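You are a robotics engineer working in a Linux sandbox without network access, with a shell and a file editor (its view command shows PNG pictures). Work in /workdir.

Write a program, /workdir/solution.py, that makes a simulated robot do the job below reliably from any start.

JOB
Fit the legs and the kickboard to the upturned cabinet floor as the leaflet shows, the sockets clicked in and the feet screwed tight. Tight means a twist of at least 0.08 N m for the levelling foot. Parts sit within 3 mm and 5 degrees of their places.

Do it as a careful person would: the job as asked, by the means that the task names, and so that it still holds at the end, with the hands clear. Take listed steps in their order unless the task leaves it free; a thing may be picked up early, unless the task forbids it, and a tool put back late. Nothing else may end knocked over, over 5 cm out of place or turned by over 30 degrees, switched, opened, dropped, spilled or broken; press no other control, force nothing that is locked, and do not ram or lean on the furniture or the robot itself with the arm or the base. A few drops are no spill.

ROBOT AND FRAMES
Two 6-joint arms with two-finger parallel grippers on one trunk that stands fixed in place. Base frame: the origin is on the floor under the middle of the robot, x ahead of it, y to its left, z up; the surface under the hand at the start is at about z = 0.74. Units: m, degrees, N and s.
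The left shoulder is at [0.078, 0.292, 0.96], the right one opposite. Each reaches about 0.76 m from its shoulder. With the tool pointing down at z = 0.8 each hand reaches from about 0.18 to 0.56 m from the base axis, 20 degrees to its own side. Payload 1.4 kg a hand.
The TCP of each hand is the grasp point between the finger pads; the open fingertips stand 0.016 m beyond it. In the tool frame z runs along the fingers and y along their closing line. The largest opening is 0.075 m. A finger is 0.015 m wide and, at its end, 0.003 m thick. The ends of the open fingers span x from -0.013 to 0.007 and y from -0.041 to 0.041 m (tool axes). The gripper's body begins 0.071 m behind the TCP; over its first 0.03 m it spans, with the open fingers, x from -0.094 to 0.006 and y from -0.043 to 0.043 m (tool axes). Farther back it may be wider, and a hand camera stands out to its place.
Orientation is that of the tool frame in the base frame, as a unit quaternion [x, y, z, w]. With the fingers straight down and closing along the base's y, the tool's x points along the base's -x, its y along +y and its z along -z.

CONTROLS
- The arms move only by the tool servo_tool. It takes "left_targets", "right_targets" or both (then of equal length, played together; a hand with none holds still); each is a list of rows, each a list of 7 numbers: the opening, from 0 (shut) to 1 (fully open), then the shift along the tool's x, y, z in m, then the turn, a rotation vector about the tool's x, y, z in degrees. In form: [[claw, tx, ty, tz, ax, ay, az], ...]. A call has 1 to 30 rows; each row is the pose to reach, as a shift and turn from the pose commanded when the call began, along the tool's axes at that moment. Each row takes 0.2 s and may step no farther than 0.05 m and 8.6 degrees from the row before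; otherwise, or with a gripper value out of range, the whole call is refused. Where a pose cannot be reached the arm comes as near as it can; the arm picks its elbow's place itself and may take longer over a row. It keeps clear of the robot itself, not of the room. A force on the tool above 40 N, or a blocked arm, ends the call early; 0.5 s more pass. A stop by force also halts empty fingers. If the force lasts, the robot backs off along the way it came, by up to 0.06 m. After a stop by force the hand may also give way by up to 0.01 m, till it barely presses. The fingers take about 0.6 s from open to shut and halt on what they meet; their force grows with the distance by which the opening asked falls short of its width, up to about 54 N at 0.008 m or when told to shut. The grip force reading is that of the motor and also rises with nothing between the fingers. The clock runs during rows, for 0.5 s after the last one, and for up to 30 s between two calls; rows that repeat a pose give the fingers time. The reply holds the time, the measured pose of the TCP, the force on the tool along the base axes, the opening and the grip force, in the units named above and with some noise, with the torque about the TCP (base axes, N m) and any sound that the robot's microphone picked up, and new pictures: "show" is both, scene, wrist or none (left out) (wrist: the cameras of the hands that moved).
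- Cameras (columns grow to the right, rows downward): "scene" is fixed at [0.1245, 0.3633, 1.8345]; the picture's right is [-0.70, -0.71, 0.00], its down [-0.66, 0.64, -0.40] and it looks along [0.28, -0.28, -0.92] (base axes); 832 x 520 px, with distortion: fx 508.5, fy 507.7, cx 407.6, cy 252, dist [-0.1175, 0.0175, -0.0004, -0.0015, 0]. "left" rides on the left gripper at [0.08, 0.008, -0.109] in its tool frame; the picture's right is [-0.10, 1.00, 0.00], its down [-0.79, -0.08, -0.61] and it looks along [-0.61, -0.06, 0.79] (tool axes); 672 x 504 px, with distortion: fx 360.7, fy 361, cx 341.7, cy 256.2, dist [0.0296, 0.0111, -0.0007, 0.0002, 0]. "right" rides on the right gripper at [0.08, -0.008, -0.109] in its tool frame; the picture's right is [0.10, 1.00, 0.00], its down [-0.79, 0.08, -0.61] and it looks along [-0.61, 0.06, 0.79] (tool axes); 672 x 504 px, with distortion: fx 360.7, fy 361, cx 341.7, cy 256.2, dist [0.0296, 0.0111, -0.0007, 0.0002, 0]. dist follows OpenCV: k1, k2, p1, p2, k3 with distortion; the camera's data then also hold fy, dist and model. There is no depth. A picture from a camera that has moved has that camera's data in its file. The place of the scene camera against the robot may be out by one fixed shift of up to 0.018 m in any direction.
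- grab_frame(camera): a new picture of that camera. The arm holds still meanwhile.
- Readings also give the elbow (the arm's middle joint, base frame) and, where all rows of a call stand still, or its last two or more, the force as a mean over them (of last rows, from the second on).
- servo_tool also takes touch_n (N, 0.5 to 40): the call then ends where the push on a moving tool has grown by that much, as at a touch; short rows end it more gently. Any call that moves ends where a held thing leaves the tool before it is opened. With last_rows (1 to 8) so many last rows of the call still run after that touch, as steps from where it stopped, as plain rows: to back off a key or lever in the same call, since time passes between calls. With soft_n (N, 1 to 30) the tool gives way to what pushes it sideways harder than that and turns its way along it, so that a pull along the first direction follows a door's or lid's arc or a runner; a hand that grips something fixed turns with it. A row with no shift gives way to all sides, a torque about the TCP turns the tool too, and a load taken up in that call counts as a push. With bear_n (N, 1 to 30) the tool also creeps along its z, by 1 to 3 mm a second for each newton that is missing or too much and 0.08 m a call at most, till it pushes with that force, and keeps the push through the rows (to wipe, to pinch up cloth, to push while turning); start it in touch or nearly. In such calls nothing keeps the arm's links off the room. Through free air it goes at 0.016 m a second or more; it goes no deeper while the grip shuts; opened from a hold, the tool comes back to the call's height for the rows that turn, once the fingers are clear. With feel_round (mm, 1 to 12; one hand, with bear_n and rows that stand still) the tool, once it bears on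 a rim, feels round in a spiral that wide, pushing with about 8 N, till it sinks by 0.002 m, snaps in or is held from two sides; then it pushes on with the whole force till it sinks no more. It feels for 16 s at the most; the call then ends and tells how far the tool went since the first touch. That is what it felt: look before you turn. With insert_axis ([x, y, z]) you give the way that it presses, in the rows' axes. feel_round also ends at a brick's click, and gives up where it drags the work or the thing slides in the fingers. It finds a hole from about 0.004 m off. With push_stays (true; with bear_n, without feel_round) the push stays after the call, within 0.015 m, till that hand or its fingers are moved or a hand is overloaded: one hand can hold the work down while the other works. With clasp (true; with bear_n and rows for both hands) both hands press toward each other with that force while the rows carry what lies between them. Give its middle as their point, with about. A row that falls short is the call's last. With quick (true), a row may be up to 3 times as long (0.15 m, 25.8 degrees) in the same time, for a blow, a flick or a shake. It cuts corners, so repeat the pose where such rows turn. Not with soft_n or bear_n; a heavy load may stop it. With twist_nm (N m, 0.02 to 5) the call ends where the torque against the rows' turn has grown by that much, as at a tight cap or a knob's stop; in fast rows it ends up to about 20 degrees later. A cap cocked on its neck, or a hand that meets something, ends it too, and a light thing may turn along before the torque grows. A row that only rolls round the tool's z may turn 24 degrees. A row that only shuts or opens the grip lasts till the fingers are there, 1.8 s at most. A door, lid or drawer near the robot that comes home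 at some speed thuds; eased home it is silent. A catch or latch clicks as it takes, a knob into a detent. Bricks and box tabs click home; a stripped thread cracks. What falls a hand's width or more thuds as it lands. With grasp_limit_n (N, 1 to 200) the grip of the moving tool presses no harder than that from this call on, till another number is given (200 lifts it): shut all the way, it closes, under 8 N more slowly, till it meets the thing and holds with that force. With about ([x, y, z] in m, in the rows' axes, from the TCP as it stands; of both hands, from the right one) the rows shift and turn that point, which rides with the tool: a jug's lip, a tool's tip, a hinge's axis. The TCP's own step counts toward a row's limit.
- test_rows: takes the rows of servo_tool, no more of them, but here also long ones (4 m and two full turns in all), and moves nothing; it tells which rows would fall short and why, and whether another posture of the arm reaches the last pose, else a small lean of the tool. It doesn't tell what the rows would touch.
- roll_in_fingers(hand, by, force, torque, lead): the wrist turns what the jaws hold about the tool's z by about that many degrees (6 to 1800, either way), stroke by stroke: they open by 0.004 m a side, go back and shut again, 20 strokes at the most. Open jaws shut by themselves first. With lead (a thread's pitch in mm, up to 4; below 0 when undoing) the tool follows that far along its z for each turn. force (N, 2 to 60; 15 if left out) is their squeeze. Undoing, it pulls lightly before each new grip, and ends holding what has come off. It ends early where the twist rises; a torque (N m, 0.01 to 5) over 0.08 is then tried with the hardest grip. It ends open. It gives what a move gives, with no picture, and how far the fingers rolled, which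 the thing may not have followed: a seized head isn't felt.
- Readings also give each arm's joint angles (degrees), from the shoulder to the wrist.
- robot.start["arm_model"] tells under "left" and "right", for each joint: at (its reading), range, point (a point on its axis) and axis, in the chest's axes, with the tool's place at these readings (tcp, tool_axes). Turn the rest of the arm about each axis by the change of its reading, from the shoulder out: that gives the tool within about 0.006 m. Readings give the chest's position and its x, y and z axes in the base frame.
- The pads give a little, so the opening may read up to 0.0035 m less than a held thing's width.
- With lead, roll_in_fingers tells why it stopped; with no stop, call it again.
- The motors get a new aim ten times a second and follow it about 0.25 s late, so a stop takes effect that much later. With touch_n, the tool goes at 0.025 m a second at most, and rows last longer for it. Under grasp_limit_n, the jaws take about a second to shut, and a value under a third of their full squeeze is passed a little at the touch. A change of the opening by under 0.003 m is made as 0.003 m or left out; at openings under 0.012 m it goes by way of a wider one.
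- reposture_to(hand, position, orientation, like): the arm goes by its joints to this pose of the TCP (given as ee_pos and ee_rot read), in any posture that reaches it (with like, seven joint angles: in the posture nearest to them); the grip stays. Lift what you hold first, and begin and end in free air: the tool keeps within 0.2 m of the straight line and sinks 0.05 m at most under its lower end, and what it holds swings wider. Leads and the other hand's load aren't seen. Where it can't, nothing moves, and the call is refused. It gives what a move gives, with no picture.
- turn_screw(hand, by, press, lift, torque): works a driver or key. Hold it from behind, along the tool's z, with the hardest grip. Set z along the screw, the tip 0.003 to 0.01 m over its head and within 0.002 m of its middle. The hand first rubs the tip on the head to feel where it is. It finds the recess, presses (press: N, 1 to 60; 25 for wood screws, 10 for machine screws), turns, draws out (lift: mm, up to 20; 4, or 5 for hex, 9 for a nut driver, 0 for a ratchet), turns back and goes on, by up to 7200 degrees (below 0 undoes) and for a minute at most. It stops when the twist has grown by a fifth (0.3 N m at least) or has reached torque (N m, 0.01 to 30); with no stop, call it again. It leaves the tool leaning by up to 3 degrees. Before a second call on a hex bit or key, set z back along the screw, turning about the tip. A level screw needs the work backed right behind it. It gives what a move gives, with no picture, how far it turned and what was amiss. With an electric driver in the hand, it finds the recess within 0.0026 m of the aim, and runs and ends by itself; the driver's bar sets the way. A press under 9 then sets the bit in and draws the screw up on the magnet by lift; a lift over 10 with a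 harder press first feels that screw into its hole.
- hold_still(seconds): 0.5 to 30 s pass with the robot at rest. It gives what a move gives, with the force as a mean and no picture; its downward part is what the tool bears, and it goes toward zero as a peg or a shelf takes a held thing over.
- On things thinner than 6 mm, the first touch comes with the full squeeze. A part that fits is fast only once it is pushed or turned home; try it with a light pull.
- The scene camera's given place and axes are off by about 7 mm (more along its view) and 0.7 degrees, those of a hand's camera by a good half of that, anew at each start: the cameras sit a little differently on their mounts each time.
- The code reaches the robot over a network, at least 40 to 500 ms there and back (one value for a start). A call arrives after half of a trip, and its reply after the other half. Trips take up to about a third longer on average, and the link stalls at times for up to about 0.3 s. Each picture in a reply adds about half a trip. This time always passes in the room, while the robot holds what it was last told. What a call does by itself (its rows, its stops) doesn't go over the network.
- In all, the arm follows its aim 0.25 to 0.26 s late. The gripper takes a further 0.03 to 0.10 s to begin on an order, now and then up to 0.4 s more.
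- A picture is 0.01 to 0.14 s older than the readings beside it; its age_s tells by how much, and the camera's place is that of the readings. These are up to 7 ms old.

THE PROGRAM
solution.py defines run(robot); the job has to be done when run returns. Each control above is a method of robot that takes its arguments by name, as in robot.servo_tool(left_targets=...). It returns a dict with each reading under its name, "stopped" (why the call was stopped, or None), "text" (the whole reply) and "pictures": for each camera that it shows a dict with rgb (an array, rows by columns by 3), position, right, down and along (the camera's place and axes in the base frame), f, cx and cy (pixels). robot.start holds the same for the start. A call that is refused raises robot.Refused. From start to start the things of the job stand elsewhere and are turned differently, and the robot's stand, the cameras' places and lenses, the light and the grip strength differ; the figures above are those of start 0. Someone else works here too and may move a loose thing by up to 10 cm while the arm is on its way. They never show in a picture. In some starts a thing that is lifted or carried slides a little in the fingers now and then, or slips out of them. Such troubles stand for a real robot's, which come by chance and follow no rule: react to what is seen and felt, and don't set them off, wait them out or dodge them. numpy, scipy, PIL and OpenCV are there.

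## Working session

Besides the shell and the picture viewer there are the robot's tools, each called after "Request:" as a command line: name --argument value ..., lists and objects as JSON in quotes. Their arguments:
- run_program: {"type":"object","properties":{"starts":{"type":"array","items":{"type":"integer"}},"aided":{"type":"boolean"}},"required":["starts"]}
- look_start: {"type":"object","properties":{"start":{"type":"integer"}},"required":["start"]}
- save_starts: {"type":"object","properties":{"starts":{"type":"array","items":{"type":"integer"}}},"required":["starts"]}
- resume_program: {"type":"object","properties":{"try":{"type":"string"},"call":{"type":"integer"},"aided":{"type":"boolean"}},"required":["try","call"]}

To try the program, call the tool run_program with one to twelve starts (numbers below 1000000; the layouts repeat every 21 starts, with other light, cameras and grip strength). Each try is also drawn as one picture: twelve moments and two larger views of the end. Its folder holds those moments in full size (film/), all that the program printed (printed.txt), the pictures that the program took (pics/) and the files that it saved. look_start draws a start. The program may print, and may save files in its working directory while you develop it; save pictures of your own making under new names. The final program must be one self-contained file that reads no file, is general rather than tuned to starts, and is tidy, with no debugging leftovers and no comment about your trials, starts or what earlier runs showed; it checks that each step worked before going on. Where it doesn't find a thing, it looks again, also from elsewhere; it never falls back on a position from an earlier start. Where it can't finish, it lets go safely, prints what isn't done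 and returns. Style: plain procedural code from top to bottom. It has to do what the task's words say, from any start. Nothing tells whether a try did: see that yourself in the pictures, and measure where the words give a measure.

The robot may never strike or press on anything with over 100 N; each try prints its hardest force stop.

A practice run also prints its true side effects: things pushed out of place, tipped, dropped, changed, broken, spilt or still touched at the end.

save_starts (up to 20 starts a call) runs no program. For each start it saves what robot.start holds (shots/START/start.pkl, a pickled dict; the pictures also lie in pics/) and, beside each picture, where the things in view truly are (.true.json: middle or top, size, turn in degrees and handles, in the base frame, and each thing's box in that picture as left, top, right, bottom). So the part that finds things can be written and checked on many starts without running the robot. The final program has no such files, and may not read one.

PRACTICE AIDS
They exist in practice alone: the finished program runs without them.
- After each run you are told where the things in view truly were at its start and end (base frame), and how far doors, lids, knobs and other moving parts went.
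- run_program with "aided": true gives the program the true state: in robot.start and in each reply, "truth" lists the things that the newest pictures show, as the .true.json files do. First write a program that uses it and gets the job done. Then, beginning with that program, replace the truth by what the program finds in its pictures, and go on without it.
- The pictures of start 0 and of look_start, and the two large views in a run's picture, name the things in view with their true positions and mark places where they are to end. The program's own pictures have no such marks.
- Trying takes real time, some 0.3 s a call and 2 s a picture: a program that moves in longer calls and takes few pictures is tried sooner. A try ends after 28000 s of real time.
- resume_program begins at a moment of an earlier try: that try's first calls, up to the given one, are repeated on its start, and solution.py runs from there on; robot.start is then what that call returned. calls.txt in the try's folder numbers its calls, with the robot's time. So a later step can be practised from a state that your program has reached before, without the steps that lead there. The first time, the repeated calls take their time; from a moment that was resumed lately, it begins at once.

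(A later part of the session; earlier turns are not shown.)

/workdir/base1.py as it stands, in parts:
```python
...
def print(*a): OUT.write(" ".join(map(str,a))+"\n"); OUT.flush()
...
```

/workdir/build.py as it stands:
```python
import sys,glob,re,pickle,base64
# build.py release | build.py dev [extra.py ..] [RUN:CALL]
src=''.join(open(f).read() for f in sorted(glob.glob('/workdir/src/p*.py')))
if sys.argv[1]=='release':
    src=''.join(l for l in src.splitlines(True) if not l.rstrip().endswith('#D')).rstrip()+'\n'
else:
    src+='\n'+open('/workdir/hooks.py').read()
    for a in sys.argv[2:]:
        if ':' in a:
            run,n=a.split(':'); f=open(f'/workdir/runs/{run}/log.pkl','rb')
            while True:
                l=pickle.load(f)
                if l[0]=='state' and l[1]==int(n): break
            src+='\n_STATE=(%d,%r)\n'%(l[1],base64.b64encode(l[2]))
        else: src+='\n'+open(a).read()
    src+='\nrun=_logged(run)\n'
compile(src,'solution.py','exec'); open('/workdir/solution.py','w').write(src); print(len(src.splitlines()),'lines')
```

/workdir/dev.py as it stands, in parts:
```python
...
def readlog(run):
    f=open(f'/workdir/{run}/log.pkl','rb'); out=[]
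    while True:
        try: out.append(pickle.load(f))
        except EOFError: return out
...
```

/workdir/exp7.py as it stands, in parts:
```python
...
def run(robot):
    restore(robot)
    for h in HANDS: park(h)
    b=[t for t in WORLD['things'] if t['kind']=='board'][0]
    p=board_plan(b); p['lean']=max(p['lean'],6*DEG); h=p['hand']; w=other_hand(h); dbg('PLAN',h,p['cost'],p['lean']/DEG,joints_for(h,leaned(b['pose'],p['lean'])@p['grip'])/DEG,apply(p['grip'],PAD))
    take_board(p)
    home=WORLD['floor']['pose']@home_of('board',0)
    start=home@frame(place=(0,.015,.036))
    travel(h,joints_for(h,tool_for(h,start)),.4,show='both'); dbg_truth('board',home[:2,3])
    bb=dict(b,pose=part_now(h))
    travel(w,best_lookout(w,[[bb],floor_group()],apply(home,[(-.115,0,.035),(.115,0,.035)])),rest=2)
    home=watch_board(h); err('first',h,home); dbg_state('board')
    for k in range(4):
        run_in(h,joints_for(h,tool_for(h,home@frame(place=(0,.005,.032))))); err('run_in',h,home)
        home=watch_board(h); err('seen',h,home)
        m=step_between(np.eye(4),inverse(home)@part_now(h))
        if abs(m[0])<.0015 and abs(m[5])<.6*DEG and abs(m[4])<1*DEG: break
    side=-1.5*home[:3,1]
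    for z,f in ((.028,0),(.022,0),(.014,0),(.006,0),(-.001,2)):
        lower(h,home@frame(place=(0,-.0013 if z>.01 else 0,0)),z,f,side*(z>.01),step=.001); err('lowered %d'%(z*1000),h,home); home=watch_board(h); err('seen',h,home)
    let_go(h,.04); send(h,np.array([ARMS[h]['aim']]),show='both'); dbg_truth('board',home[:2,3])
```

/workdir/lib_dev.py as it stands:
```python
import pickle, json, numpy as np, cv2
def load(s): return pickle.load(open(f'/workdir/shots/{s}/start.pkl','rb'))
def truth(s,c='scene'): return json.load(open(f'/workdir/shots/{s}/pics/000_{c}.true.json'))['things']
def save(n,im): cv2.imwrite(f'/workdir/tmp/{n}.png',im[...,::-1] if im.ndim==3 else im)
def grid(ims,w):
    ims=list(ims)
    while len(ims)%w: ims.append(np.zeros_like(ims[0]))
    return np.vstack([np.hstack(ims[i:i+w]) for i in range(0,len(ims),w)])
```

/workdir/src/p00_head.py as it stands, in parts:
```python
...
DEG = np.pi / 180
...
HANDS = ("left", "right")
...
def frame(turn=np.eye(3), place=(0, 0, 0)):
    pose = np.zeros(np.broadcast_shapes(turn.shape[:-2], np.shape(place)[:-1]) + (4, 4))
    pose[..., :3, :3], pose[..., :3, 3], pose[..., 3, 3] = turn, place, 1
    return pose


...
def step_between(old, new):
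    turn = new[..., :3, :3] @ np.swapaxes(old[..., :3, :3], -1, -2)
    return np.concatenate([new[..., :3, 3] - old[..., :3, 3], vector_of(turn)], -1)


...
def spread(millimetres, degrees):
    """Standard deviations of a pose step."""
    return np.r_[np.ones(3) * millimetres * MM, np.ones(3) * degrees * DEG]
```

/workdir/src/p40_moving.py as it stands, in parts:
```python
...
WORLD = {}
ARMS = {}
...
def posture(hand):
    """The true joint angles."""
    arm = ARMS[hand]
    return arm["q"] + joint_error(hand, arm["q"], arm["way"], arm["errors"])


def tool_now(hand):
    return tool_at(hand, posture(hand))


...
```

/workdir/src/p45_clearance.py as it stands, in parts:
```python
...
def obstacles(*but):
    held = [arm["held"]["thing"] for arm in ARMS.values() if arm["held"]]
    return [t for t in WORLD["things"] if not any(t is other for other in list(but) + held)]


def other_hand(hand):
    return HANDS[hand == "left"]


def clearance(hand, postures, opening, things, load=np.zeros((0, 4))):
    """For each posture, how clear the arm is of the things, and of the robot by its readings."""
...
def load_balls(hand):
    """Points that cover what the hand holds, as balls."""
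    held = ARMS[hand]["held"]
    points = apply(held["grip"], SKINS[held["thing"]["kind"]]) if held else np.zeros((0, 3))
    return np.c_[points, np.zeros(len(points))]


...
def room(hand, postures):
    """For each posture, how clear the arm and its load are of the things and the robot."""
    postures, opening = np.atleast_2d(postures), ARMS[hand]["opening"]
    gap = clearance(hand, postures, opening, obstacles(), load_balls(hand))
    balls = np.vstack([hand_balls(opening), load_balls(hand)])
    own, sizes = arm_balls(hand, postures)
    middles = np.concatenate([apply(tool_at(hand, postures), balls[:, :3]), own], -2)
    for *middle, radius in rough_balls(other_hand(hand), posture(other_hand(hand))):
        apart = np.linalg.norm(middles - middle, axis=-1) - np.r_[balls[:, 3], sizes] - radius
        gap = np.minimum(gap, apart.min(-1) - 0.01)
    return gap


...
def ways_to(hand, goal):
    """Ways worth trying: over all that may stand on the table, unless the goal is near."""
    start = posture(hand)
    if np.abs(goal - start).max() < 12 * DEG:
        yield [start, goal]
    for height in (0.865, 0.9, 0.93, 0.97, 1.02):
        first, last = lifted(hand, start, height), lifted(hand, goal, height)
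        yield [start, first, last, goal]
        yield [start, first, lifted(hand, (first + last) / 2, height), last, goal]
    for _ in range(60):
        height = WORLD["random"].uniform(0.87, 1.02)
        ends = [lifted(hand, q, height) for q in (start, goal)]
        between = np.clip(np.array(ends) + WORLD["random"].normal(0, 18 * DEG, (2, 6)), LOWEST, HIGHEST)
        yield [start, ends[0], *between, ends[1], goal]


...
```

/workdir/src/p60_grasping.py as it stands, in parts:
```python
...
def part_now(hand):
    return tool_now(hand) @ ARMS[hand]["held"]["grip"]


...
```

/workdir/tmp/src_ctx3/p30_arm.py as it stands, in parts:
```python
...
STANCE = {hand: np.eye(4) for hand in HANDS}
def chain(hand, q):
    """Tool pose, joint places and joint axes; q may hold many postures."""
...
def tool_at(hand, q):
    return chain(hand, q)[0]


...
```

```bash
cd /workdir; cat runs/026_start0/out.txt | cut -c1-220; ls runs/026_start0/pics | grep png; cat runs/026_start0/calls.txt | tail -45 | cut -c1-100 | head -5
```

```text
197 424s RESUMED
199 428s PLAN left 0.12 6 [ 31.87  55.24  52.97  59.81  79.65 -57.87] [0.  0.  0.1]
203 437s caged l tcp [513.3  31.7 870.1] err [ 8.9 -0.6 14.4 -0.9 -2.5 -0.1] lag [ 0.5  2.2  1.5 -0.2  0.1  0.9] F [-0.1  1.   4.7] T [0.07, 0.03, -0.02] o 44.7 0.3
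204 440s shut l tcp [503.9  34.6 861.2] err [-0.5  2.3  5.5  0.3 -0.2  0.4] lag [ 0.3  1.7  0.8 -1.4  0.1  0.2] F [-2.2  1.6  5.6] T [0.04, 0.16, -0.08] o 16 54.1
205 443s lifted l tcp [501.4  36.3 903. ] err [-2.4  1.7 -3.2  0.5  0.7 -0. ] lag [ 0.2  0.1 -2.2  0.2  0.   0.2] F [-11.9   7.2  -7.2] T [0.05, -0.04, 0.0] o 15.8 54.5
211 464s    truth board [0.425, 0.042, 0.844] [0.784, 0.903] yaw -92 tilt 1
211 464s lookout 30 [0.9  0.97 1.03]
214 472s ! grab_frame {'taken': ''}
214 472s fit floor holes 0.90 172 d [-1.2  0.1  0.3 -0.  -0.1  0.2] sd [0.1 0.1 0.3 0.1 0.2 0. ] at [375.5 160.6 756.3] -93.1 0.1
214 472s fit m board 0.75 213 d [-1.2  0.4 -7.1 -0.1  0.4 -0.1] sd [0.1 0.2 0.3 0.1 0.1 0. ] at [430.5  52.8 779.2] -92.2 2.2
214 472s first [-10.3  13.2  22.7  -0.8   2.1   0.8] lag [ 0.3 -0.4 -0.3 -1.8 -1.2  0.6]
214 472s STATE board
216 476s run_in [-15.8   4.4  25.3  -0.9   2.2   1.1] lag [ 1.2 -0.7  0.1 -2.5 -0.6  0.5]
217 476s ! grab_frame {'taken': ''}
217 476s fit floor holes 0.88 169 d [ 0.5 -0.3  0.3 -0.  -0.2 -0. ] sd [0.1 0.1 0.3 0.1 0.2 0. ] at [375.9 160.3 756.3] -93.1 0.2
217 476s fit m board 0.68 162 d [ 0.5 -0.1 -0.8 -0.4 -0.1  0.2] sd [0.1 0.3 0.5 0.2 0.1 0. ] at [422.5  58.6 780.5] -91.7 1.9
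217 476s seen [-15.9   4.5  24.1  -1.    1.8   1.3] lag [ 1.2 -0.7  0.1 -2.5 -0.6  0.5]
219 480s run_in [-11.2   5.5  28.7  -0.6   1.5   0.7] lag [ 1.5 -0.6  0.6 -3.1 -1.4  0.5]
220 480s ! grab_frame {'taken': ''}
220 480s fit floor holes 0.89 170 d [ 0.   0.4  1.1  0.  -0.1  0. ] sd [0.1 0.1 0.3 0.1 0.2 0. ] at [375.9 160.7 757.1] -93.0 0.1
220 480s fit m board 0.70 173 d [ 1.   1.5  1.5  0.3 -0.4  0. ] sd [0.1 0.3 0.4 0.2 0.1 0. ] at [424.3  55.4 786.2] -92.4 1.9
220 480s seen [-12.4   6.5  29.   -0.3   1.8   0.7] lag [ 1.5 -0.6  0.6 -3.1 -1.4  0.5]
222 483s run_in [-9.2  6.  32.8  0.2  1.1  0.7] lag [ 1.6 -0.2 -0.2 -2.8 -2.3  0.3]
223 483s ! grab_frame {'taken': ''}
223 483s fit floor holes 0.87 171 d [-0.4 -0.1  0.6 -0.1 -0.2 -0. ] sd [0.1 0.1 0.3 0.1 0.2 0. ] at [375.6 160.6 756.6] -93.1 0.2
223 483s fit m board 0.72 180 d [-0.4  0.5  0.9  0.2 -0.1  0.1] sd [0.2 0.3 0.4 0.2 0.1 0.1] at [423.4  52.7 789.6] -92.3 1.4
223 483s seen [-9.8  6.1 32.7  0.1  1.4  0.8] lag [ 1.6 -0.2 -0.2 -2.8 -2.3  0.3]
225 487s run_in [-7.7  6.3 36.8  0.3  0.7  0.4] lag [ 1.8  0.1  0.2 -3.5 -2.8  0.5]
226 487s ! grab_frame {'taken': ''}
226 487s fit floor holes 0.88 169 d [ 0.1  0.3  0.3 -0.1 -0.3 -0. ] sd [0.1 0.1 0.4 0.1 0.2 0. ] at [375.7 160.9 756.3] -93.1 0.3
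226 487s fit m board 0.79 182 d [ 0.4  1.1  1.3  0.2 -0.3  0. ] sd [0.2 0.2 0.3 0.1 0.1 0.1] at [424.   51.7 794.1] -92.6 1.1
226 487s seen [-8.5  6.7 37.3  0.3  1.   0.4] lag [ 1.8  0.1  0.2 -3.5 -2.8  0.5]
227 490s lower 28 0 err 2.1 5.1 31.1 0.5 -0.1 1.4 lag 2.2 0.1 0.9 -1.2 -6.7 0.1 F 4 3 1 T 0.13 -0.16 0.16
227 490s lowered 28 [-5.2  0.6 31.1  0.1  0.5  1.4] lag [ 2.2  0.1  0.9 -1.2 -6.7  0.1]
228 490s ! grab_frame {'taken': ''}
228 490s fit floor holes 0.91 179 d [ 0.4  0.3  1.2  0.1 -0.2 -0. ] sd [0.1 0.1 0.3 0.1 0.1 0. ] at [376.1 161.3 757.2] -93.1 0.2
228 490s fit m board 0.85 183 d [ 0.2  0.   1.1 -0.1 -0.3  0.1] sd [0.2 0.2 0.3 0.1 0.1 0.1] at [418.1  48.7 788.2] -91.6 0.6
228 490s seen [-4.9  0.6 31.1  0.2  0.3  1.5] lag [ 2.2  0.1  0.9 -1.2 -6.7  0.1]
229 494s lower 22 0 err 1.3 4.6 30 0.4 -0.2 1.4 lag 2.2 0.5 1.4 -1.9 -6.6 -1.7 F 2 5 1 T 0.04 -0.09 0.44
229 494s lowered 22 [-4.6 -0.3 30.   0.1  0.4  1.4] lag [ 2.2  0.5  1.4 -1.9 -6.6 -1.7]
230 494s ! grab_frame {'taken': ''}
230 494s fit floor holes 0.90 179 d [ 0.1 -0.3  1.   0.  -0.2 -0. ] sd [0.1 0.1 0.3 0.1 0.1 0. ] at [376.2 160.9 757. ] -93.1 0.2
230 494s fit m board 0.87 183 d [ 0.6 -0.7  1.1 -0.  -0.2  0. ] sd [0.2 0.1 0.3 0.1 0.1 0.1] at [417.9  47.8 787.1] -91.7 0.5
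230 494s seen [-4.3  0.4 30.1  0.1  0.3  1.4] lag [ 2.2  0.5  1.4 -1.9 -6.6 -1.7]
231 499s lower 14 0 err 3 1.4 19.3 -0.2 -0.5 1.2 lag 2.1 0.6 0.5 -0.8 -6.3 -1.6 F 4 4 1 T 0.02 -0.08 0.42
231 499s lowered 14 [-1.6  1.6 19.3  0.5 -0.2  1.2] lag [ 2.1  0.6  0.5 -0.8 -6.3 -1.6]
232 499s ! grab_frame {'taken': ''}
232 499s fit floor holes 0.87 173 d [-0.1  0.   1.3  0.  -0.2  0. ] sd [0.1 0.1 0.3 0.1 0.1 0. ] at [376.1 161.  757.3] -93.1 0.2
232 499s fit m board 0.76 155 d [-1.2  1.2  1.   0.3  0.1  0.1] sd [0.2 0.5 0.4 0.3 0.1 0.1] at [417.9  46.3 776.4] -91.9 0.5
232 499s seen [-2.7  0.5 18.9  0.3  0.1  1.2] lag [ 2.1  0.6  0.5 -0.8 -6.3 -1.6]
233 503s lower 6 0 err 4.7 1.5 16.1 -0.2 -0.9 0.2 lag 1.8 0.8 0.7 -3.6 -5 -1.2 F 2 4 2 T -0.1 0.04 0.27
233 503s lowered 6 [-1.7  4.6 16.1  1.  -0.2  0.2] lag [ 1.8  0.8  0.7 -3.6 -5.  -1.2]
234 503s ! grab_frame {'taken': ''}
234 503s fit floor holes 0.76 146 d [-0.1  0.3  1.5 -0.   0.2  0. ] sd [0.1 0.1 0.5 0.2 0.3 0. ] at [376.  161.2 757.5] -93.1 0.2
234 503s fit m board 0.81 167 d [ 0.1 -0.7  1.9 -0.  -0.2 -0.1] sd [0.2 0.3 0.4 0.1 0.1 0.1] at [422.1  44.3 774. ] -93.0 1.2
234 503s seen [-0.7  4.7 16.7  1.3 -0.1  0.1] lag [ 1.8  0.8  0.7 -3.6 -5.  -1.2]
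235 508s lower -1 2 err 4.3 1.2 11.3 -0.2 -1 0.3 lag 1.5 1.7 1.1 -3.7 -5 -0.9 F 1 5 5 T -0.26 0.07 0.13
235 508s lowered -1 [-1.4  4.2 11.3  1.  -0.2  0.3] lag [ 1.5  1.7  1.1 -3.7 -5.  -0.9]
236 508s ! grab_frame {'taken': ''}
236 508s fit floor holes 0.71 143 d [ 0.1 -0.1  1.3  0.   0.2  0. ] sd [0.1 0.1 0.4 0.2 0.3 0. ] at [376.1 161.1 757.3] -93.0 0.2
236 508s fit m board 0.83 170 d [-0.1 -4.1  0.8 -2.3  0.1  0. ] sd [0.1 0.3 0.5 0.2 0.1 0. ] at [421.5  40.9 768.1] -92.7 2.7
236 508s seen [ 2.6  4.1 11.   1.2 -2.5  0.3] lag [ 1.5  1.7  1.1 -3.7 -5.  -0.9]
238 510s open l tcp [412.6  29.8 887. ] err [ -6.4 -17.8   0.6  -3.2   0.7  -2.1] lag [ 0.5 -1.  -0.4 -1.  -1.2 -0.6] F [-1.1  2.2 -1.4] T [0.11, 0.05, 0.09] o 44.8 0.1
240 513s    truth board [0.419, 0.05, 0.824] [0.756, 0.891] yaw -93 tilt 8
240 513s STATE 
cpu 7 s
239_right.png
246_left.png
246_scene.png
247_left.png
247_scene.png
253_left.png
253_scene.png
256_right.png
259_right.png
262_right.png
265_right.png
268_right.png
271_right.png
273_right.png
275_right.png
277_right.png
279_right.png
282_left.png
283_left.png
283_scene.png
196 421.7 s servo_tool
197 423.5 s servo_tool
198 425.9 s servo_tool
199 428.1 s servo_tool
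200 431.4 s servo_tool
```

```bash
cd /workdir; python3 -c "
import cv2,numpy as np
R='runs/026_start0/pics/'
f=lambda n: cv2.imread(R+n+'.png')
A=np.hstack([f('256_right')[::-1,::-1],f('268_right')[::-1,::-1]]);B=np.hstack([f('275_right')[::-1,::-1],cv2.resize(f('283_scene')[130:355,260:560],(672,504),interpolation=cv2.INTER_CUBIC)])
cv2.imwrite('tmp/a.png',np.vstack([A,B]))"
```

```text
(no output)
```

View /workdir/tmp/a.png

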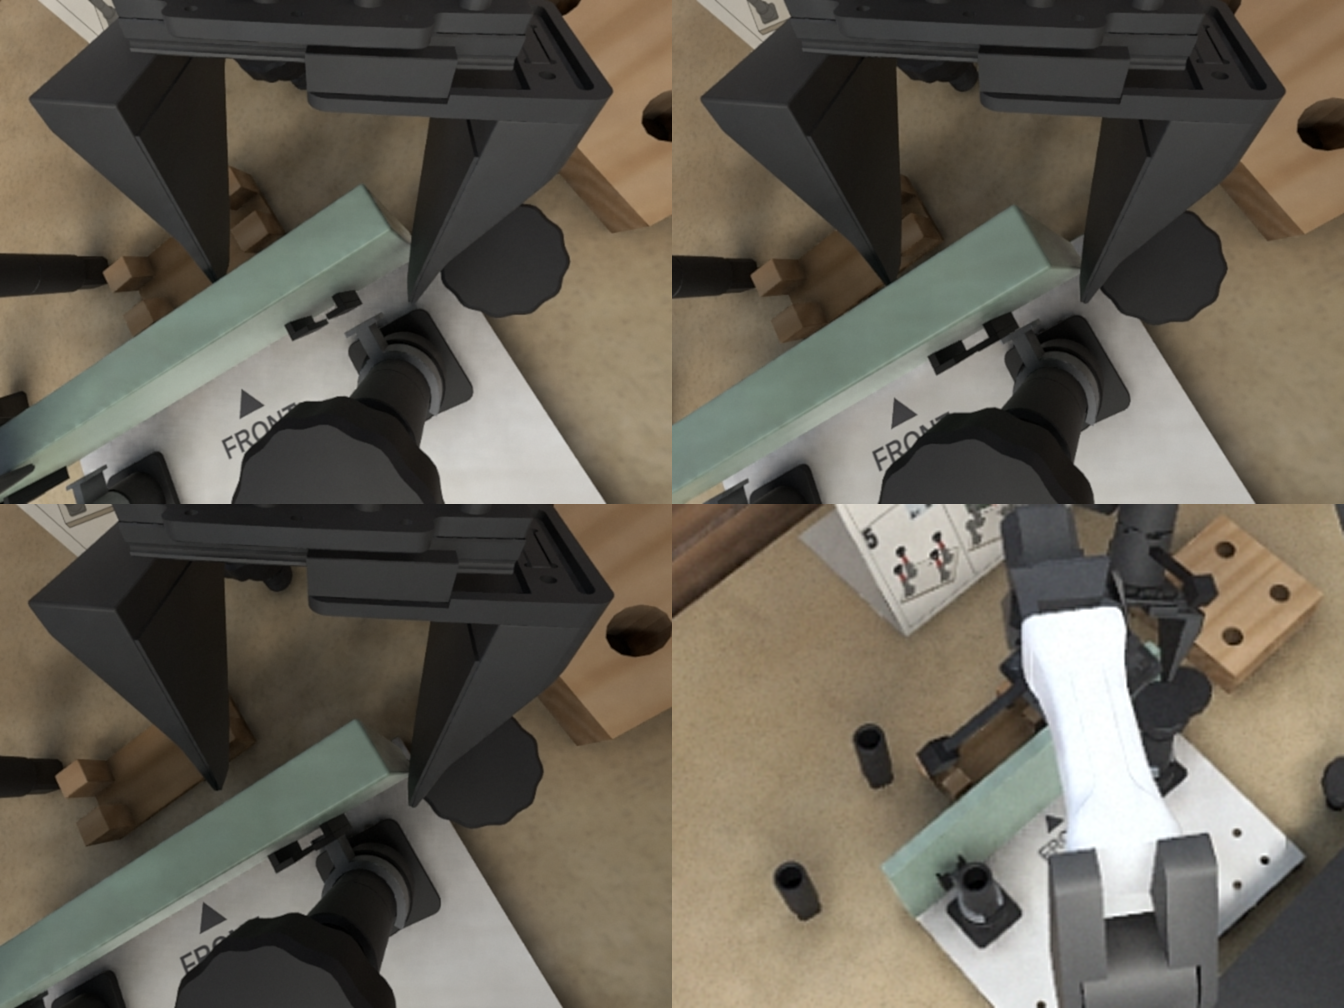

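```bash
cd /workdir; cat > tmp/c1.py <<'E'
import sys; sys.path.insert(0,'/workdir')
from dev import *
L=readlog('runs/026_start0')
for l in L:
    if l[0]=='call' and l[2]=='servo_tool' and l[1]>203:
        r=l[4]; print(l[1],list(l[3])[0][0],np.delete(r['left_joint angles'],2),np.delete(r['right_joint angles'],2),r['left_wrist_force'],r['right_wrist_force'])
st=[l for l in L if l[0]=='state' and l[3]=='board'][0]
w,a,s=pickle.loads(st[2]); WORLD.update(w); ARMS.update(a); STANCE.update(s)
for h in HANDS: print(h,chain(h,posture(h))[1].round(3).tolist(),tool_now(h)[:3].round(3).tolist(),room(h,posture(h)),ARMS[h]['drag'].T/DEG)
E
python3 tmp/c1.py
```

```text
204 l [ 32.   53.4  52.7  60.6  80.8 -55.8] [-35.1 -27.4  74.5  59.7  89.6   3.3] [-2.8, 1.9, 5.4] [1.0, 0.7, -1.3]
205 l [ 31.9  54.3  41.3  72.1  80.8 -55.9] [-35.1 -27.4  74.5  59.7  89.5   3.3] [-10.4, 7.2, -8.1] [0.5, 2.2, -1.4]
206 l [ 35.1  41.1  30.8  79.1  80.7 -58. ] [-35.2 -27.4  74.4  59.7  89.4   3.2] [3.4, -0.8, -5.7] [0.9, 1.7, -0.7]
207 l [ 44.5  22.3  24.1  80.   82.  -65. ] [-35.2 -27.4  74.4  59.7  89.4   3.2] [1.1, 0.3, -6.6] [0.8, 2.3, -1.8]
208 l [ 35.3  12.2  42.6  82.5  69.9 -56.8] [-35.2 -27.4  74.4  59.6  89.4   3.2] [5.1, -4.5, 4.1] [0.4, 1.5, -1.2]
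209 l [ 22.7   3.7  64.3  84.8  54.7 -45.2] [-35.2 -27.4  74.3  59.6  89.4   3.2] [5.8, -2.2, 2.2] [0.9, 1.3, -1.1]
210 l [ 28.4  23.6  59.9  81.9  66.3 -50.3] [-35.2 -27.4  74.3  59.6  89.4   3.2] [-7.1, 3.9, -9.8] [0.5, 2.1, -0.3]
211 l [ 34.1  39.3  67.6  65.3  76.8 -55.4] [-35.3 -27.4  74.3  59.6  89.4   3.2] [-1.8, 2.4, -1.8] [0.6, 1.5, -0.8]
212 r [ 34.2  39.4  67.6  65.3  76.8 -55.4] [-6.8 22.6 64.5 72.  67.7 26.3] [-2.1, 1.7, -2.5] [-6.3, 1.8, -4.6]
213 r [ 34.2  40.1  67.6  65.6  78.7 -55.6] [12.9 57.9 60.6 77.  52.3 43.4] [0.1, 2.1, -3.9] [0.5, -1.9, 2.0]
215 l [ 33.4  38.3  69.7  66.1  78.4 -56.1] [12.9 57.9 60.6 76.7 51.7 43.6] [9.5, -5.6, -3.9] [1.0, -1.1, 2.2]
216 l [ 34.2  37.5  71.4  64.6  78.7 -55.3] [12.9 57.9 60.7 76.6 52.4 43.6] [2.0, 1.3, -1.7] [0.4, -1.6, 0.5]
218 l [ 34.   37.4  69.   67.3  78.5 -56. ] [12.9 57.9 60.7 77.  51.9 43.6] [0.5, 2.5, -8.4] [-0.7, -1.5, 3.4]
219 l [ 34.6  37.5  70.3  65.2  78.8 -55.5] [12.9 57.9 60.9 76.6 53.4 43.6] [4.3, 1.8, -0.1] [0.5, -1.0, 0.8]
221 l [ 33.9  36.5  69.8  66.7  78.  -56.5] [12.9 57.9 60.9 77.1 52.2 43.6] [2.3, -0.4, -8.9] [0.0, -1.5, 2.5]
222 l [ 34.8  36.4  71.3  64.4  78.5 -55.3] [12.9 58.  61.  76.7 54.  43.6] [1.9, 4.4, -1.2] [0.5, -2.4, 0.4]
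224 l [ 33.9  35.7  70.3  66.4  77.6 -56.7] [12.9 58.  61.  77.2 52.5 43.6] [1.1, 0.1, -9.1] [0.2, -1.8, 2.2]
225 l [ 34.7  35.9  71.3  64.6  78.1 -55.7] [12.9 58.  61.1 76.8 54.2 43.6] [2.8, 4.3, 0.9] [0.2, -2.3, 1.0]
227 l [ 35.2  34.9  74.3  62.3  77.5 -54.2] [12.9 58.1 61.3 77.2 55.  43.5] [4.5, 3.4, 1.4] [-0.9, -3.2, 0.5]
229 l [ 35.2  35.   74.4  62.   77.5 -54.4] [12.8 58.2 61.4 77.2 55.  43.5] [1.7, 5.8, 0.7] [-2.3, -4.2, -0.3]
231 l [ 35.3  35.   76.9  59.2  77.3 -54.5] [12.8 58.2 61.5 77.3 55.4 43.3] [4.1, 3.8, 0.7] [-2.7, -4.5, 0.1]
233 l [ 35.3  35.1  77.4  57.9  77.3 -55.6] [12.7 58.3 61.5 77.3 55.7 43.3] [3.0, 3.5, 3.3] [-1.9, -3.7, 0.2]
235 l [ 35.1  35.5  78.   57.2  77.1 -55.5] [12.4 58.3 61.6 77.3 55.4 43.3] [1.5, 5.6, 4.9] [-1.1, -4.7, 2.2]
237 l [ 35.   35.4  78.   57.3  77.1 -55.5] [12.4 58.3 61.6 77.4 55.4 43.3] [1.3, 3.2, -1.5] [-1.6, -4.4, 2.4]
238 l [ 35.9  35.4  77.9  56.2  74.2 -55.8] [12.4 58.3 61.6 76.6 53.7 43.3] [-1.5, 1.0, -1.7] [-1.8, -3.8, 0.9]
239 l [ 35.5  32.9  68.6  65.6  73.7 -55.7] [12.5 58.3 61.6 76.2 53.5 43.3] [-0.2, -0.8, -2.3] [-0.8, -2.0, 0.5]
240 l [ 35.4  32.9  68.6  65.6  73.7 -55.7] [12.5 58.4 61.6 76.2 53.5 43.3] [0.6, -1.4, -2.9] [-1.1, -3.2, 0.3]
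left [[0.06, 0.299, 0.959], [0.077, 0.288, 0.959], [0.216, 0.19, 1.161], [0.425, 0.05, 1.142], [0.433, 0.046, 1.069], [0.433, 0.046, 1.069]] [[0.036, 0.999, -0.013, 0.432], [0.975, -0.038, -0.221, 0.052], [-0.221, -0.005, -0.975, 0.897]] [-0.05] [[-0.03  0.53 -1.26 -0.61  1.23  0.3 ]
 [ 0.37  0.72  1.02  0.86  0.65  0.48]]
right [[0.06, -0.299, 0.958], [0.08, -0.295, 0.959], [0.297, -0.245, 1.1], [0.535, -0.192, 1.036], [0.516, -0.196, 0.965], [0.516, -0.196, 0.965]] [[-0.73, 0.597, -0.332, 0.429], [0.369, 0.754, 0.544, -0.09], [0.575, 0.275, -0.771, 0.862]] [0.03] [[ 0.09  0.63  0.92 -1.66 -0.32  0.31]
 [ 0.21  0.79  0.71  0.53  0.93  0.48]]
```

View /workdir/runs/026_start0/film.png

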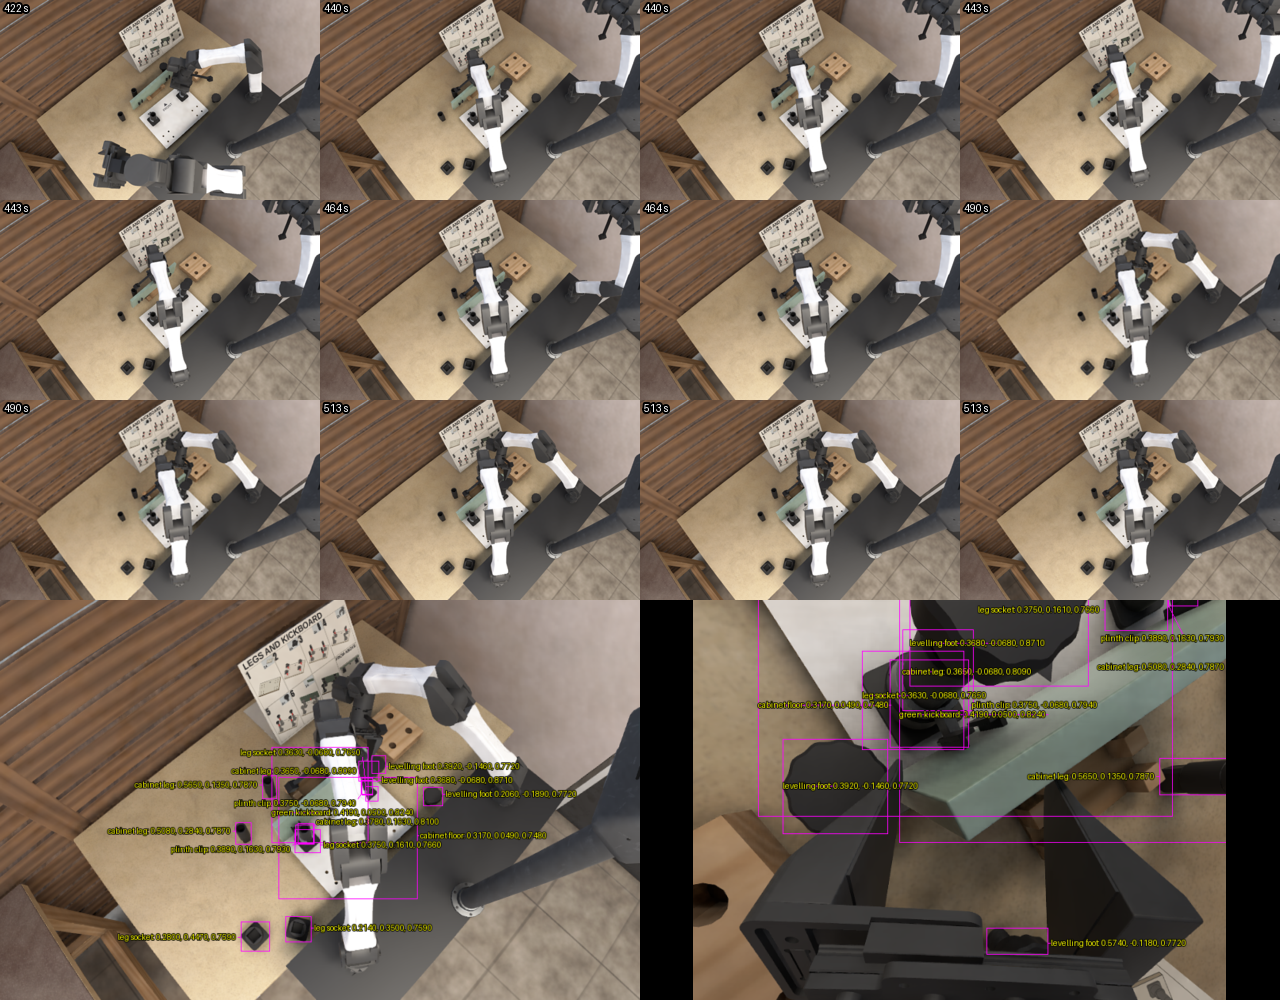

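```bash
cd /workdir; python3 - <<'E'
s=open('src/p45_clearance.py').read()
s=s.replace('''    gap = clearance(hand, postures, opening, obstacles(), load_balls(hand))
''','''    held = ARMS[other_hand(hand)]["held"]
    loads = [dict(held["thing"], pose=part_now(other_hand(hand)))] if held else []
    gap = clearance(hand, postures, opening, obstacles() + loads, load_balls(hand))
''')
s=s.replace('''    if np.abs(goal - start).max() < 12 * DEG:
''','''    if np.abs(step_between(*tool_at(hand, np.array([start, goal]))) / spread(120, 25)).max() < 1:
''')
open('src/p45_clearance.py','w').write(s)
s=open('exp7.py').read().replace("start=home@frame(place=(0,.015,.036))","start=home@frame(place=(0,.02,.04))")
open('exp7.py','w').write(s)
E
python3 build.py dev exp7.py 022_start0:197
```

```text
1739 lines
```

Request:
resume_program --try "022_start0" --call 197 --aided true

```text
start 0: the program ran to its end; ended at 483 s after 38 calls; force stops 0; side effects: none; picture: runs/027_start0/film.png
truly, at the start (base frame, m): cabinet floor middle [0.317, 0.049, 0.748], turned -93.0 degrees; cabinet leg middle [0.508, 0.284, 0.787], turned 170.0 degrees; cabinet leg middle [0.565, 0.135, 0.787], turned 162.0 degrees; cabinet leg middle [0.429, 0.325, 0.787], turned -28.0 degrees; cabinet leg middle [0.339, 0.521, 0.787], turned -50.0 degrees; plinth clip middle [0.285, -0.186, 0.748], turned -20.0 degrees; plinth clip middle [0.561, -0.202, 0.748], turned -12.0 degrees; green kickboard middle [0.509, 0.03, 0.803], turned -90.0 degrees; leg socket middle [0.214, 0.35, 0.759], turned 32.0 degrees; levelling foot middle [0.574, -0.118, 0.772], turned 23.0 degrees; leg socket middle [0.28, 0.447, 0.759], turned 91.0 degrees; levelling foot middle [0.342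, -0.32, 0.772], turned -163.0 degrees; leg socket middle [0.348, 0.312, 0.759], turned 150.0 degrees; levelling foot middle [0.206, -0.189, 0.772], turned 159.0 degrees; leg socket middle [0.45, 0.465, 0.759], turned 35.0 degrees; levelling foot middle [0.393, -0.145, 0.772], turned -37.0 degrees
truly, at the end (base frame, m): cabinet floor middle [0.317, 0.049, 0.748], turned -93.0 degrees; cabinet leg middle [0.508, 0.284, 0.787], turned 170.0 degrees; cabinet leg middle [0.565, 0.135, 0.787], turned 162.0 degrees; cabinet leg middle [0.362, -0.068, 0.808], turned -93.0 degrees; cabinet leg middle [0.375, 0.162, 0.809], turned -93.0 degrees; plinth clip middle [0.385, 0.161, 0.792], turned -93.0 degrees; plinth clip middle [0.372, -0.069, 0.792], turned -92.0 degrees; green kickboard middle [0.41, 0.045, 0.814], turned -93.0 degrees; leg socket middle [0.214, 0.35, 0.759], turned 32.0 degrees; levelling foot middle [0.574, -0.118, 0.772], turned 23.0 degrees; leg socket middle [0.28, 0.447, 0.759], turned 91.0 degrees; levelling foot middle [0.362, -0.069, 0.87], turned -124.0 degrees; leg socket middle [0.363, -0.068, 0.765], turned 87.0 degrees; levelling foot middle [0.206, -0.189, 0.772], turned 159.0 degrees; leg socket middle [0.375, 0.161, 0.766], turned -3.0 degrees; levelling foot middle [0.391, -0.154, 0.772], turned -39.0 degrees
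```

```bash
cd /workdir; cat runs/027_start0/out.txt | grep -v 'grab_frame\|fit floor\| lower '| cut -c1-200; ls runs/027_start0/pics | grep png | tr '\n' ' '
```

```text
197 424s RESUMED
199 428s PLAN left 0.12 6 [ 31.87  55.24  52.97  59.81  79.65 -57.87] [0.  0.  0.1]
203 437s caged l tcp [506.4  32.8 863. ] err [ 2.   0.5  7.3 -0.5 -0.3 -0.2] lag [ 0.5  1.4  1.2 -1.5  0.9  0.7] F [-0.4  1.2  2.1] T [0.0, 0.1, -0.06] o 44.7 0
204 440s shut l tcp [504.3  32.5 863. ] err [-0.1  0.2  7.2 -0.3  0.   0.3] lag [ 0.3  1.5  1.1 -1.7  0.8  0.1] F [ 1.6 -0.2  6.2] T [-0.09, 0.18, -0.07] o 15.8 54.1
205 442s lifted l tcp [502.5  33.3 909.5] err [-1.7  0.8  1.5  0.  -0.1 -0.1] lag [ 0.2  0.7 -3.2  0.9  0.5  0.1] F [-10.5   6.9  -7.5] T [-0.08, -0.01, -0.01] o 15.7 54.5
206 444s    truth board [0.436, 0.043, 0.832] [0.772, 0.892] yaw -92 tilt 1
206 444s lookout 34 [0.94 0.94 0.98]
209 450s fit m board 0.84 188 d [ -0.5   1.8 -14.5  -1.2  -0.2   0.2] sd [0.2 0.4 0.3 0.1 0.2 0.1] at [440.1  42.4 771.6] -92.3 0.9
209 450s first [-0.3 24.5 16.8  0.1 -0.8  0.6] lag [ 0.4 -3.3 -0.9 -0.5 -1.  -0.7]
209 450s STATE board
211 454s run_in [ 4.2  7.9 40.8  0.6 -1.1  0.5] lag [ 0.6  0.5  0.6 -1.2  1.2  0.6]
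212 454s fit m board 0.80 192 d [ 1.  -1.8  0.8 -0.7 -0.1 -0.1] sd [0.2 0.3 0.2 0.1 0.2 0.1] at [424.2  36.9 797.6] -92.6 2.0
212 454s seen [ 5.5  8.4 42.5  0.8 -1.7  0.5] lag [ 0.6  0.5  0.6 -1.2  1.2  0.6]
214 458s run_in [ 2.2 12.2 38.5  1.  -1.2  0.6] lag [ 1.   1.   0.6 -0.6  1.5  0.6]
215 458s fit m board 0.80 192 d [-0.7 -2.7 -0.1 -1.6  0.1  0.1] sd [0.2 0.3 0.2 0.1 0.2 0.1] at [427.4  37.2 794.4] -92.3 2.9
215 458s seen [ 5.4 11.8 39.2  1.1 -2.7  0.7] lag [ 1.   1.   0.6 -0.6  1.5  0.6]
217 462s run_in [ 0.4  3.6 33.9 -0.3 -0.1 -0.2] lag [ 0.7  0.6  0.9 -1.4  1.5  0.8]
218 462s fit m board 0.84 190 d [-0.1 -8.8 -1.5 -4.7  0.6 -0. ] sd [0.2 0.3 0.2 0.1 0.2 0.1] at [419.3  33.8 788.4] -93.2 4.9
218 462s seen [ 9.5  4.  33.  -0.6 -4.8 -0.3] lag [ 0.7  0.6  0.9 -1.4  1.5  0.8]
220 466s run_in [ 0.8  2.9 28.7 -0.2  0.3 -0. ] lag [ 0.3  0.4  0.4 -0.8  1.2  0.4]
221 466s fit m board 0.84 185 d [-0.6 -0.  -0.8 -0.1 -0.1 -0. ] sd [0.2 0.4 0.3 0.1 0.2 0.1] at [418.1  42.5 783.9] -93.0 0.3
221 466s seen [ 1.1  2.5 28.5 -0.2  0.4 -0.1] lag [ 0.3  0.4  0.4 -0.8  1.2  0.4]
222 467s lowered 28 [ 3.2 -2.2 25.6 -0.4 -0.7 -0.1] lag [ 0.6 -3.7  0.6  1.8 -1.8  1.2]
223 467s fit m board 0.82 172 d [ 0.4 -0.  -2.2 -0.1 -0.1 -0.1] sd [0.2 0.4 0.3 0.1 0.2 0.1] at [413.7  40.5 779.3] -93.1 0.9
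223 467s seen [ 3.5 -1.5 23.8 -0.4 -0.7 -0.2] lag [ 0.6 -3.7  0.6  1.8 -1.8  1.2]
224 469s lowered 22 [ 2.7 -0.9 22.1  0.3 -0.5 -0.2] lag [ 0.7 -3.   0.1  2.1  0.1  1.2]
225 469s fit m board 0.82 165 d [-0.6 -0.1 -0.1 -0.1 -0.1  0. ] sd [0.2 0.4 0.3 0.1 0.2 0.1] at [413.8  41.  778. ] -93.2 0.7
225 469s seen [ 3.2 -1.4 22.4  0.3 -0.5 -0.3] lag [ 0.7 -3.   0.1  2.1  0.1  1.2]
226 472s lowered 14 [-0.4 -1.5 12.8  0.1  0.2 -0.2] lag [-0.2  0.7  0.6  1.4 -0.2  0.9]
227 472s fit m board 0.77 147 d [-0.3 -0.8  0.9 -0.3 -0.3 -0. ] sd [0.2 0.4 0.4 0.1 0.2 0.1] at [413.6  43.8 769.7] -93.1 0.3
227 472s seen [ 0.4 -1.5 14.2  0.2 -0.  -0.2] lag [-0.2  0.7  0.6  1.4 -0.2  0.9]
228 476s lowered 6 [-1.2 -1.1  2.5 -0.3  0.2 -0. ] lag [-0.3  0.2  0.2 -0.6 -0.3  0.3]
229 476s fit m board 0.77 140 d [ 0.1  0.7 -1.2  0.   0.1  0. ] sd [0.2 0.5 0.4 0.1 0.2 0.1] at [414.2  46.  757.3] -92.9 0.4
229 476s seen [-2.1 -1.3  1.5 -0.5  0.3  0. ] lag [-0.3  0.2  0.2 -0.6 -0.3  0.3]
230 478s lowered -1 [-1.3 -1.1 -0.6 -0.2  0.1  0. ] lag [ 0.6 -3.1  0.9 -1.3 -0.5  0.6]
231 478s fit m board 0.82 124 d [-0.2  0.2 -1.  -0.2 -0.2 -0. ] sd [0.2 0.5 0.5 0.1 0.3 0.1] at [414.2  45.3 754.4] -92.9 0.1
231 478s seen [-1.3 -1.3 -1.4 -0.2  0.1 -0. ] lag [ 0.6 -3.1  0.9 -1.3 -0.5  0.6]
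233 480s open l tcp [416.3  43.8 880.8] err [ 0.3 -0.3  1.7 -0.1 -0.2 -0.1] lag [ 0.3 -2.4 -0.3 -0.3 -0.5  0.3] F [ 3.6 -1.8 -2.4] T [0.0, -0.03, -0.05] o 44.7 0.2
235 483s    truth board [0.41, 0.045, 0.814] [0.756, 0.871] yaw -93 tilt 1
235 483s STATE 
cpu 3 s
239_right.png 246_left.png 246_scene.png 247_left.png 247_scene.png 248_left.png 248_scene.png 251_right.png 254_right.png 257_right.png 260_right.png 263_right.png 265_right.png 268_right.png 270_right.png 272_right.png 274_right.png 277_left.png 278_left.png 278_scene.png 
```

```bash
cd /workdir
python3 -c "
from lib_dev import *
P={}
for s in range(21):
    for t in truth(s):
        P.setdefault(t['name'],[]).append(t['centre'])
        if t['tilt']>3 or (t['foot_top_z'][0]>.742 and 'board' not in t['name']): print(s,t['name'],t['centre'],t['yaw'],t['tilt'],t['foot_top_z'])
for k,v in P.items(): print(k,len(v),np.min(v,0),np.max(v,0))
print(truth(5)[0])
ims=[cv2.resize(load(s)['pictures']['scene']['rgb'],(416,260),interpolation=cv2.INTER_AREA) for s in range(21)]
for i,im in enumerate(ims): cv2.putText(im,str(i),(3,20),0,.7,(255,255,0),2)
save('a',grid(ims[1:],4))
"
```

```text
5 levelling foot [0.603, -0.189, 0.764] -86.0 83 [0.723, 0.805]
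8 levelling foot [0.43, -0.115, 0.766] 44.0 53 [0.723, 0.809]
8 levelling foot [0.405, -0.27, 0.784] -90.0 0 [0.752, 0.816]
15 levelling foot [0.6, -0.31, 0.759] 74.0 71 [0.714, 0.805]
17 levelling foot [0.457, -0.259, 0.783] -41.0 5 [0.748, 0.818]
18 levelling foot [0.455, -0.14, 0.784] -90.0 0 [0.752, 0.816]
cabinet floor 21 [ 0.317 -0.021  0.748] [0.461 0.18  0.748]
cabinet leg 84 [ 0.227 -0.021  0.787] [0.804 0.594 0.787]
plinth clip 42 [ 0.23  -0.434  0.748] [ 0.663 -0.07   0.748]
green kickboard 21 [ 0.509 -0.02   0.803] [0.659 0.18  0.803]
leg socket 84 [0.214 0.06  0.759] [0.811 0.566 0.759]
levelling foot 84 [ 0.206 -0.465  0.759] [0.69  0.06  0.784]
{'name': 'cabinet floor', 'centre': [0.38, 0.08, 0.748], 'size': [0.34, 0.24, 0.016], 'yaw': -90.0, 'tilt': 0, 'foot_top_z': [0.74, 0.756], 'box': [260, 174, 426, 334]}
```

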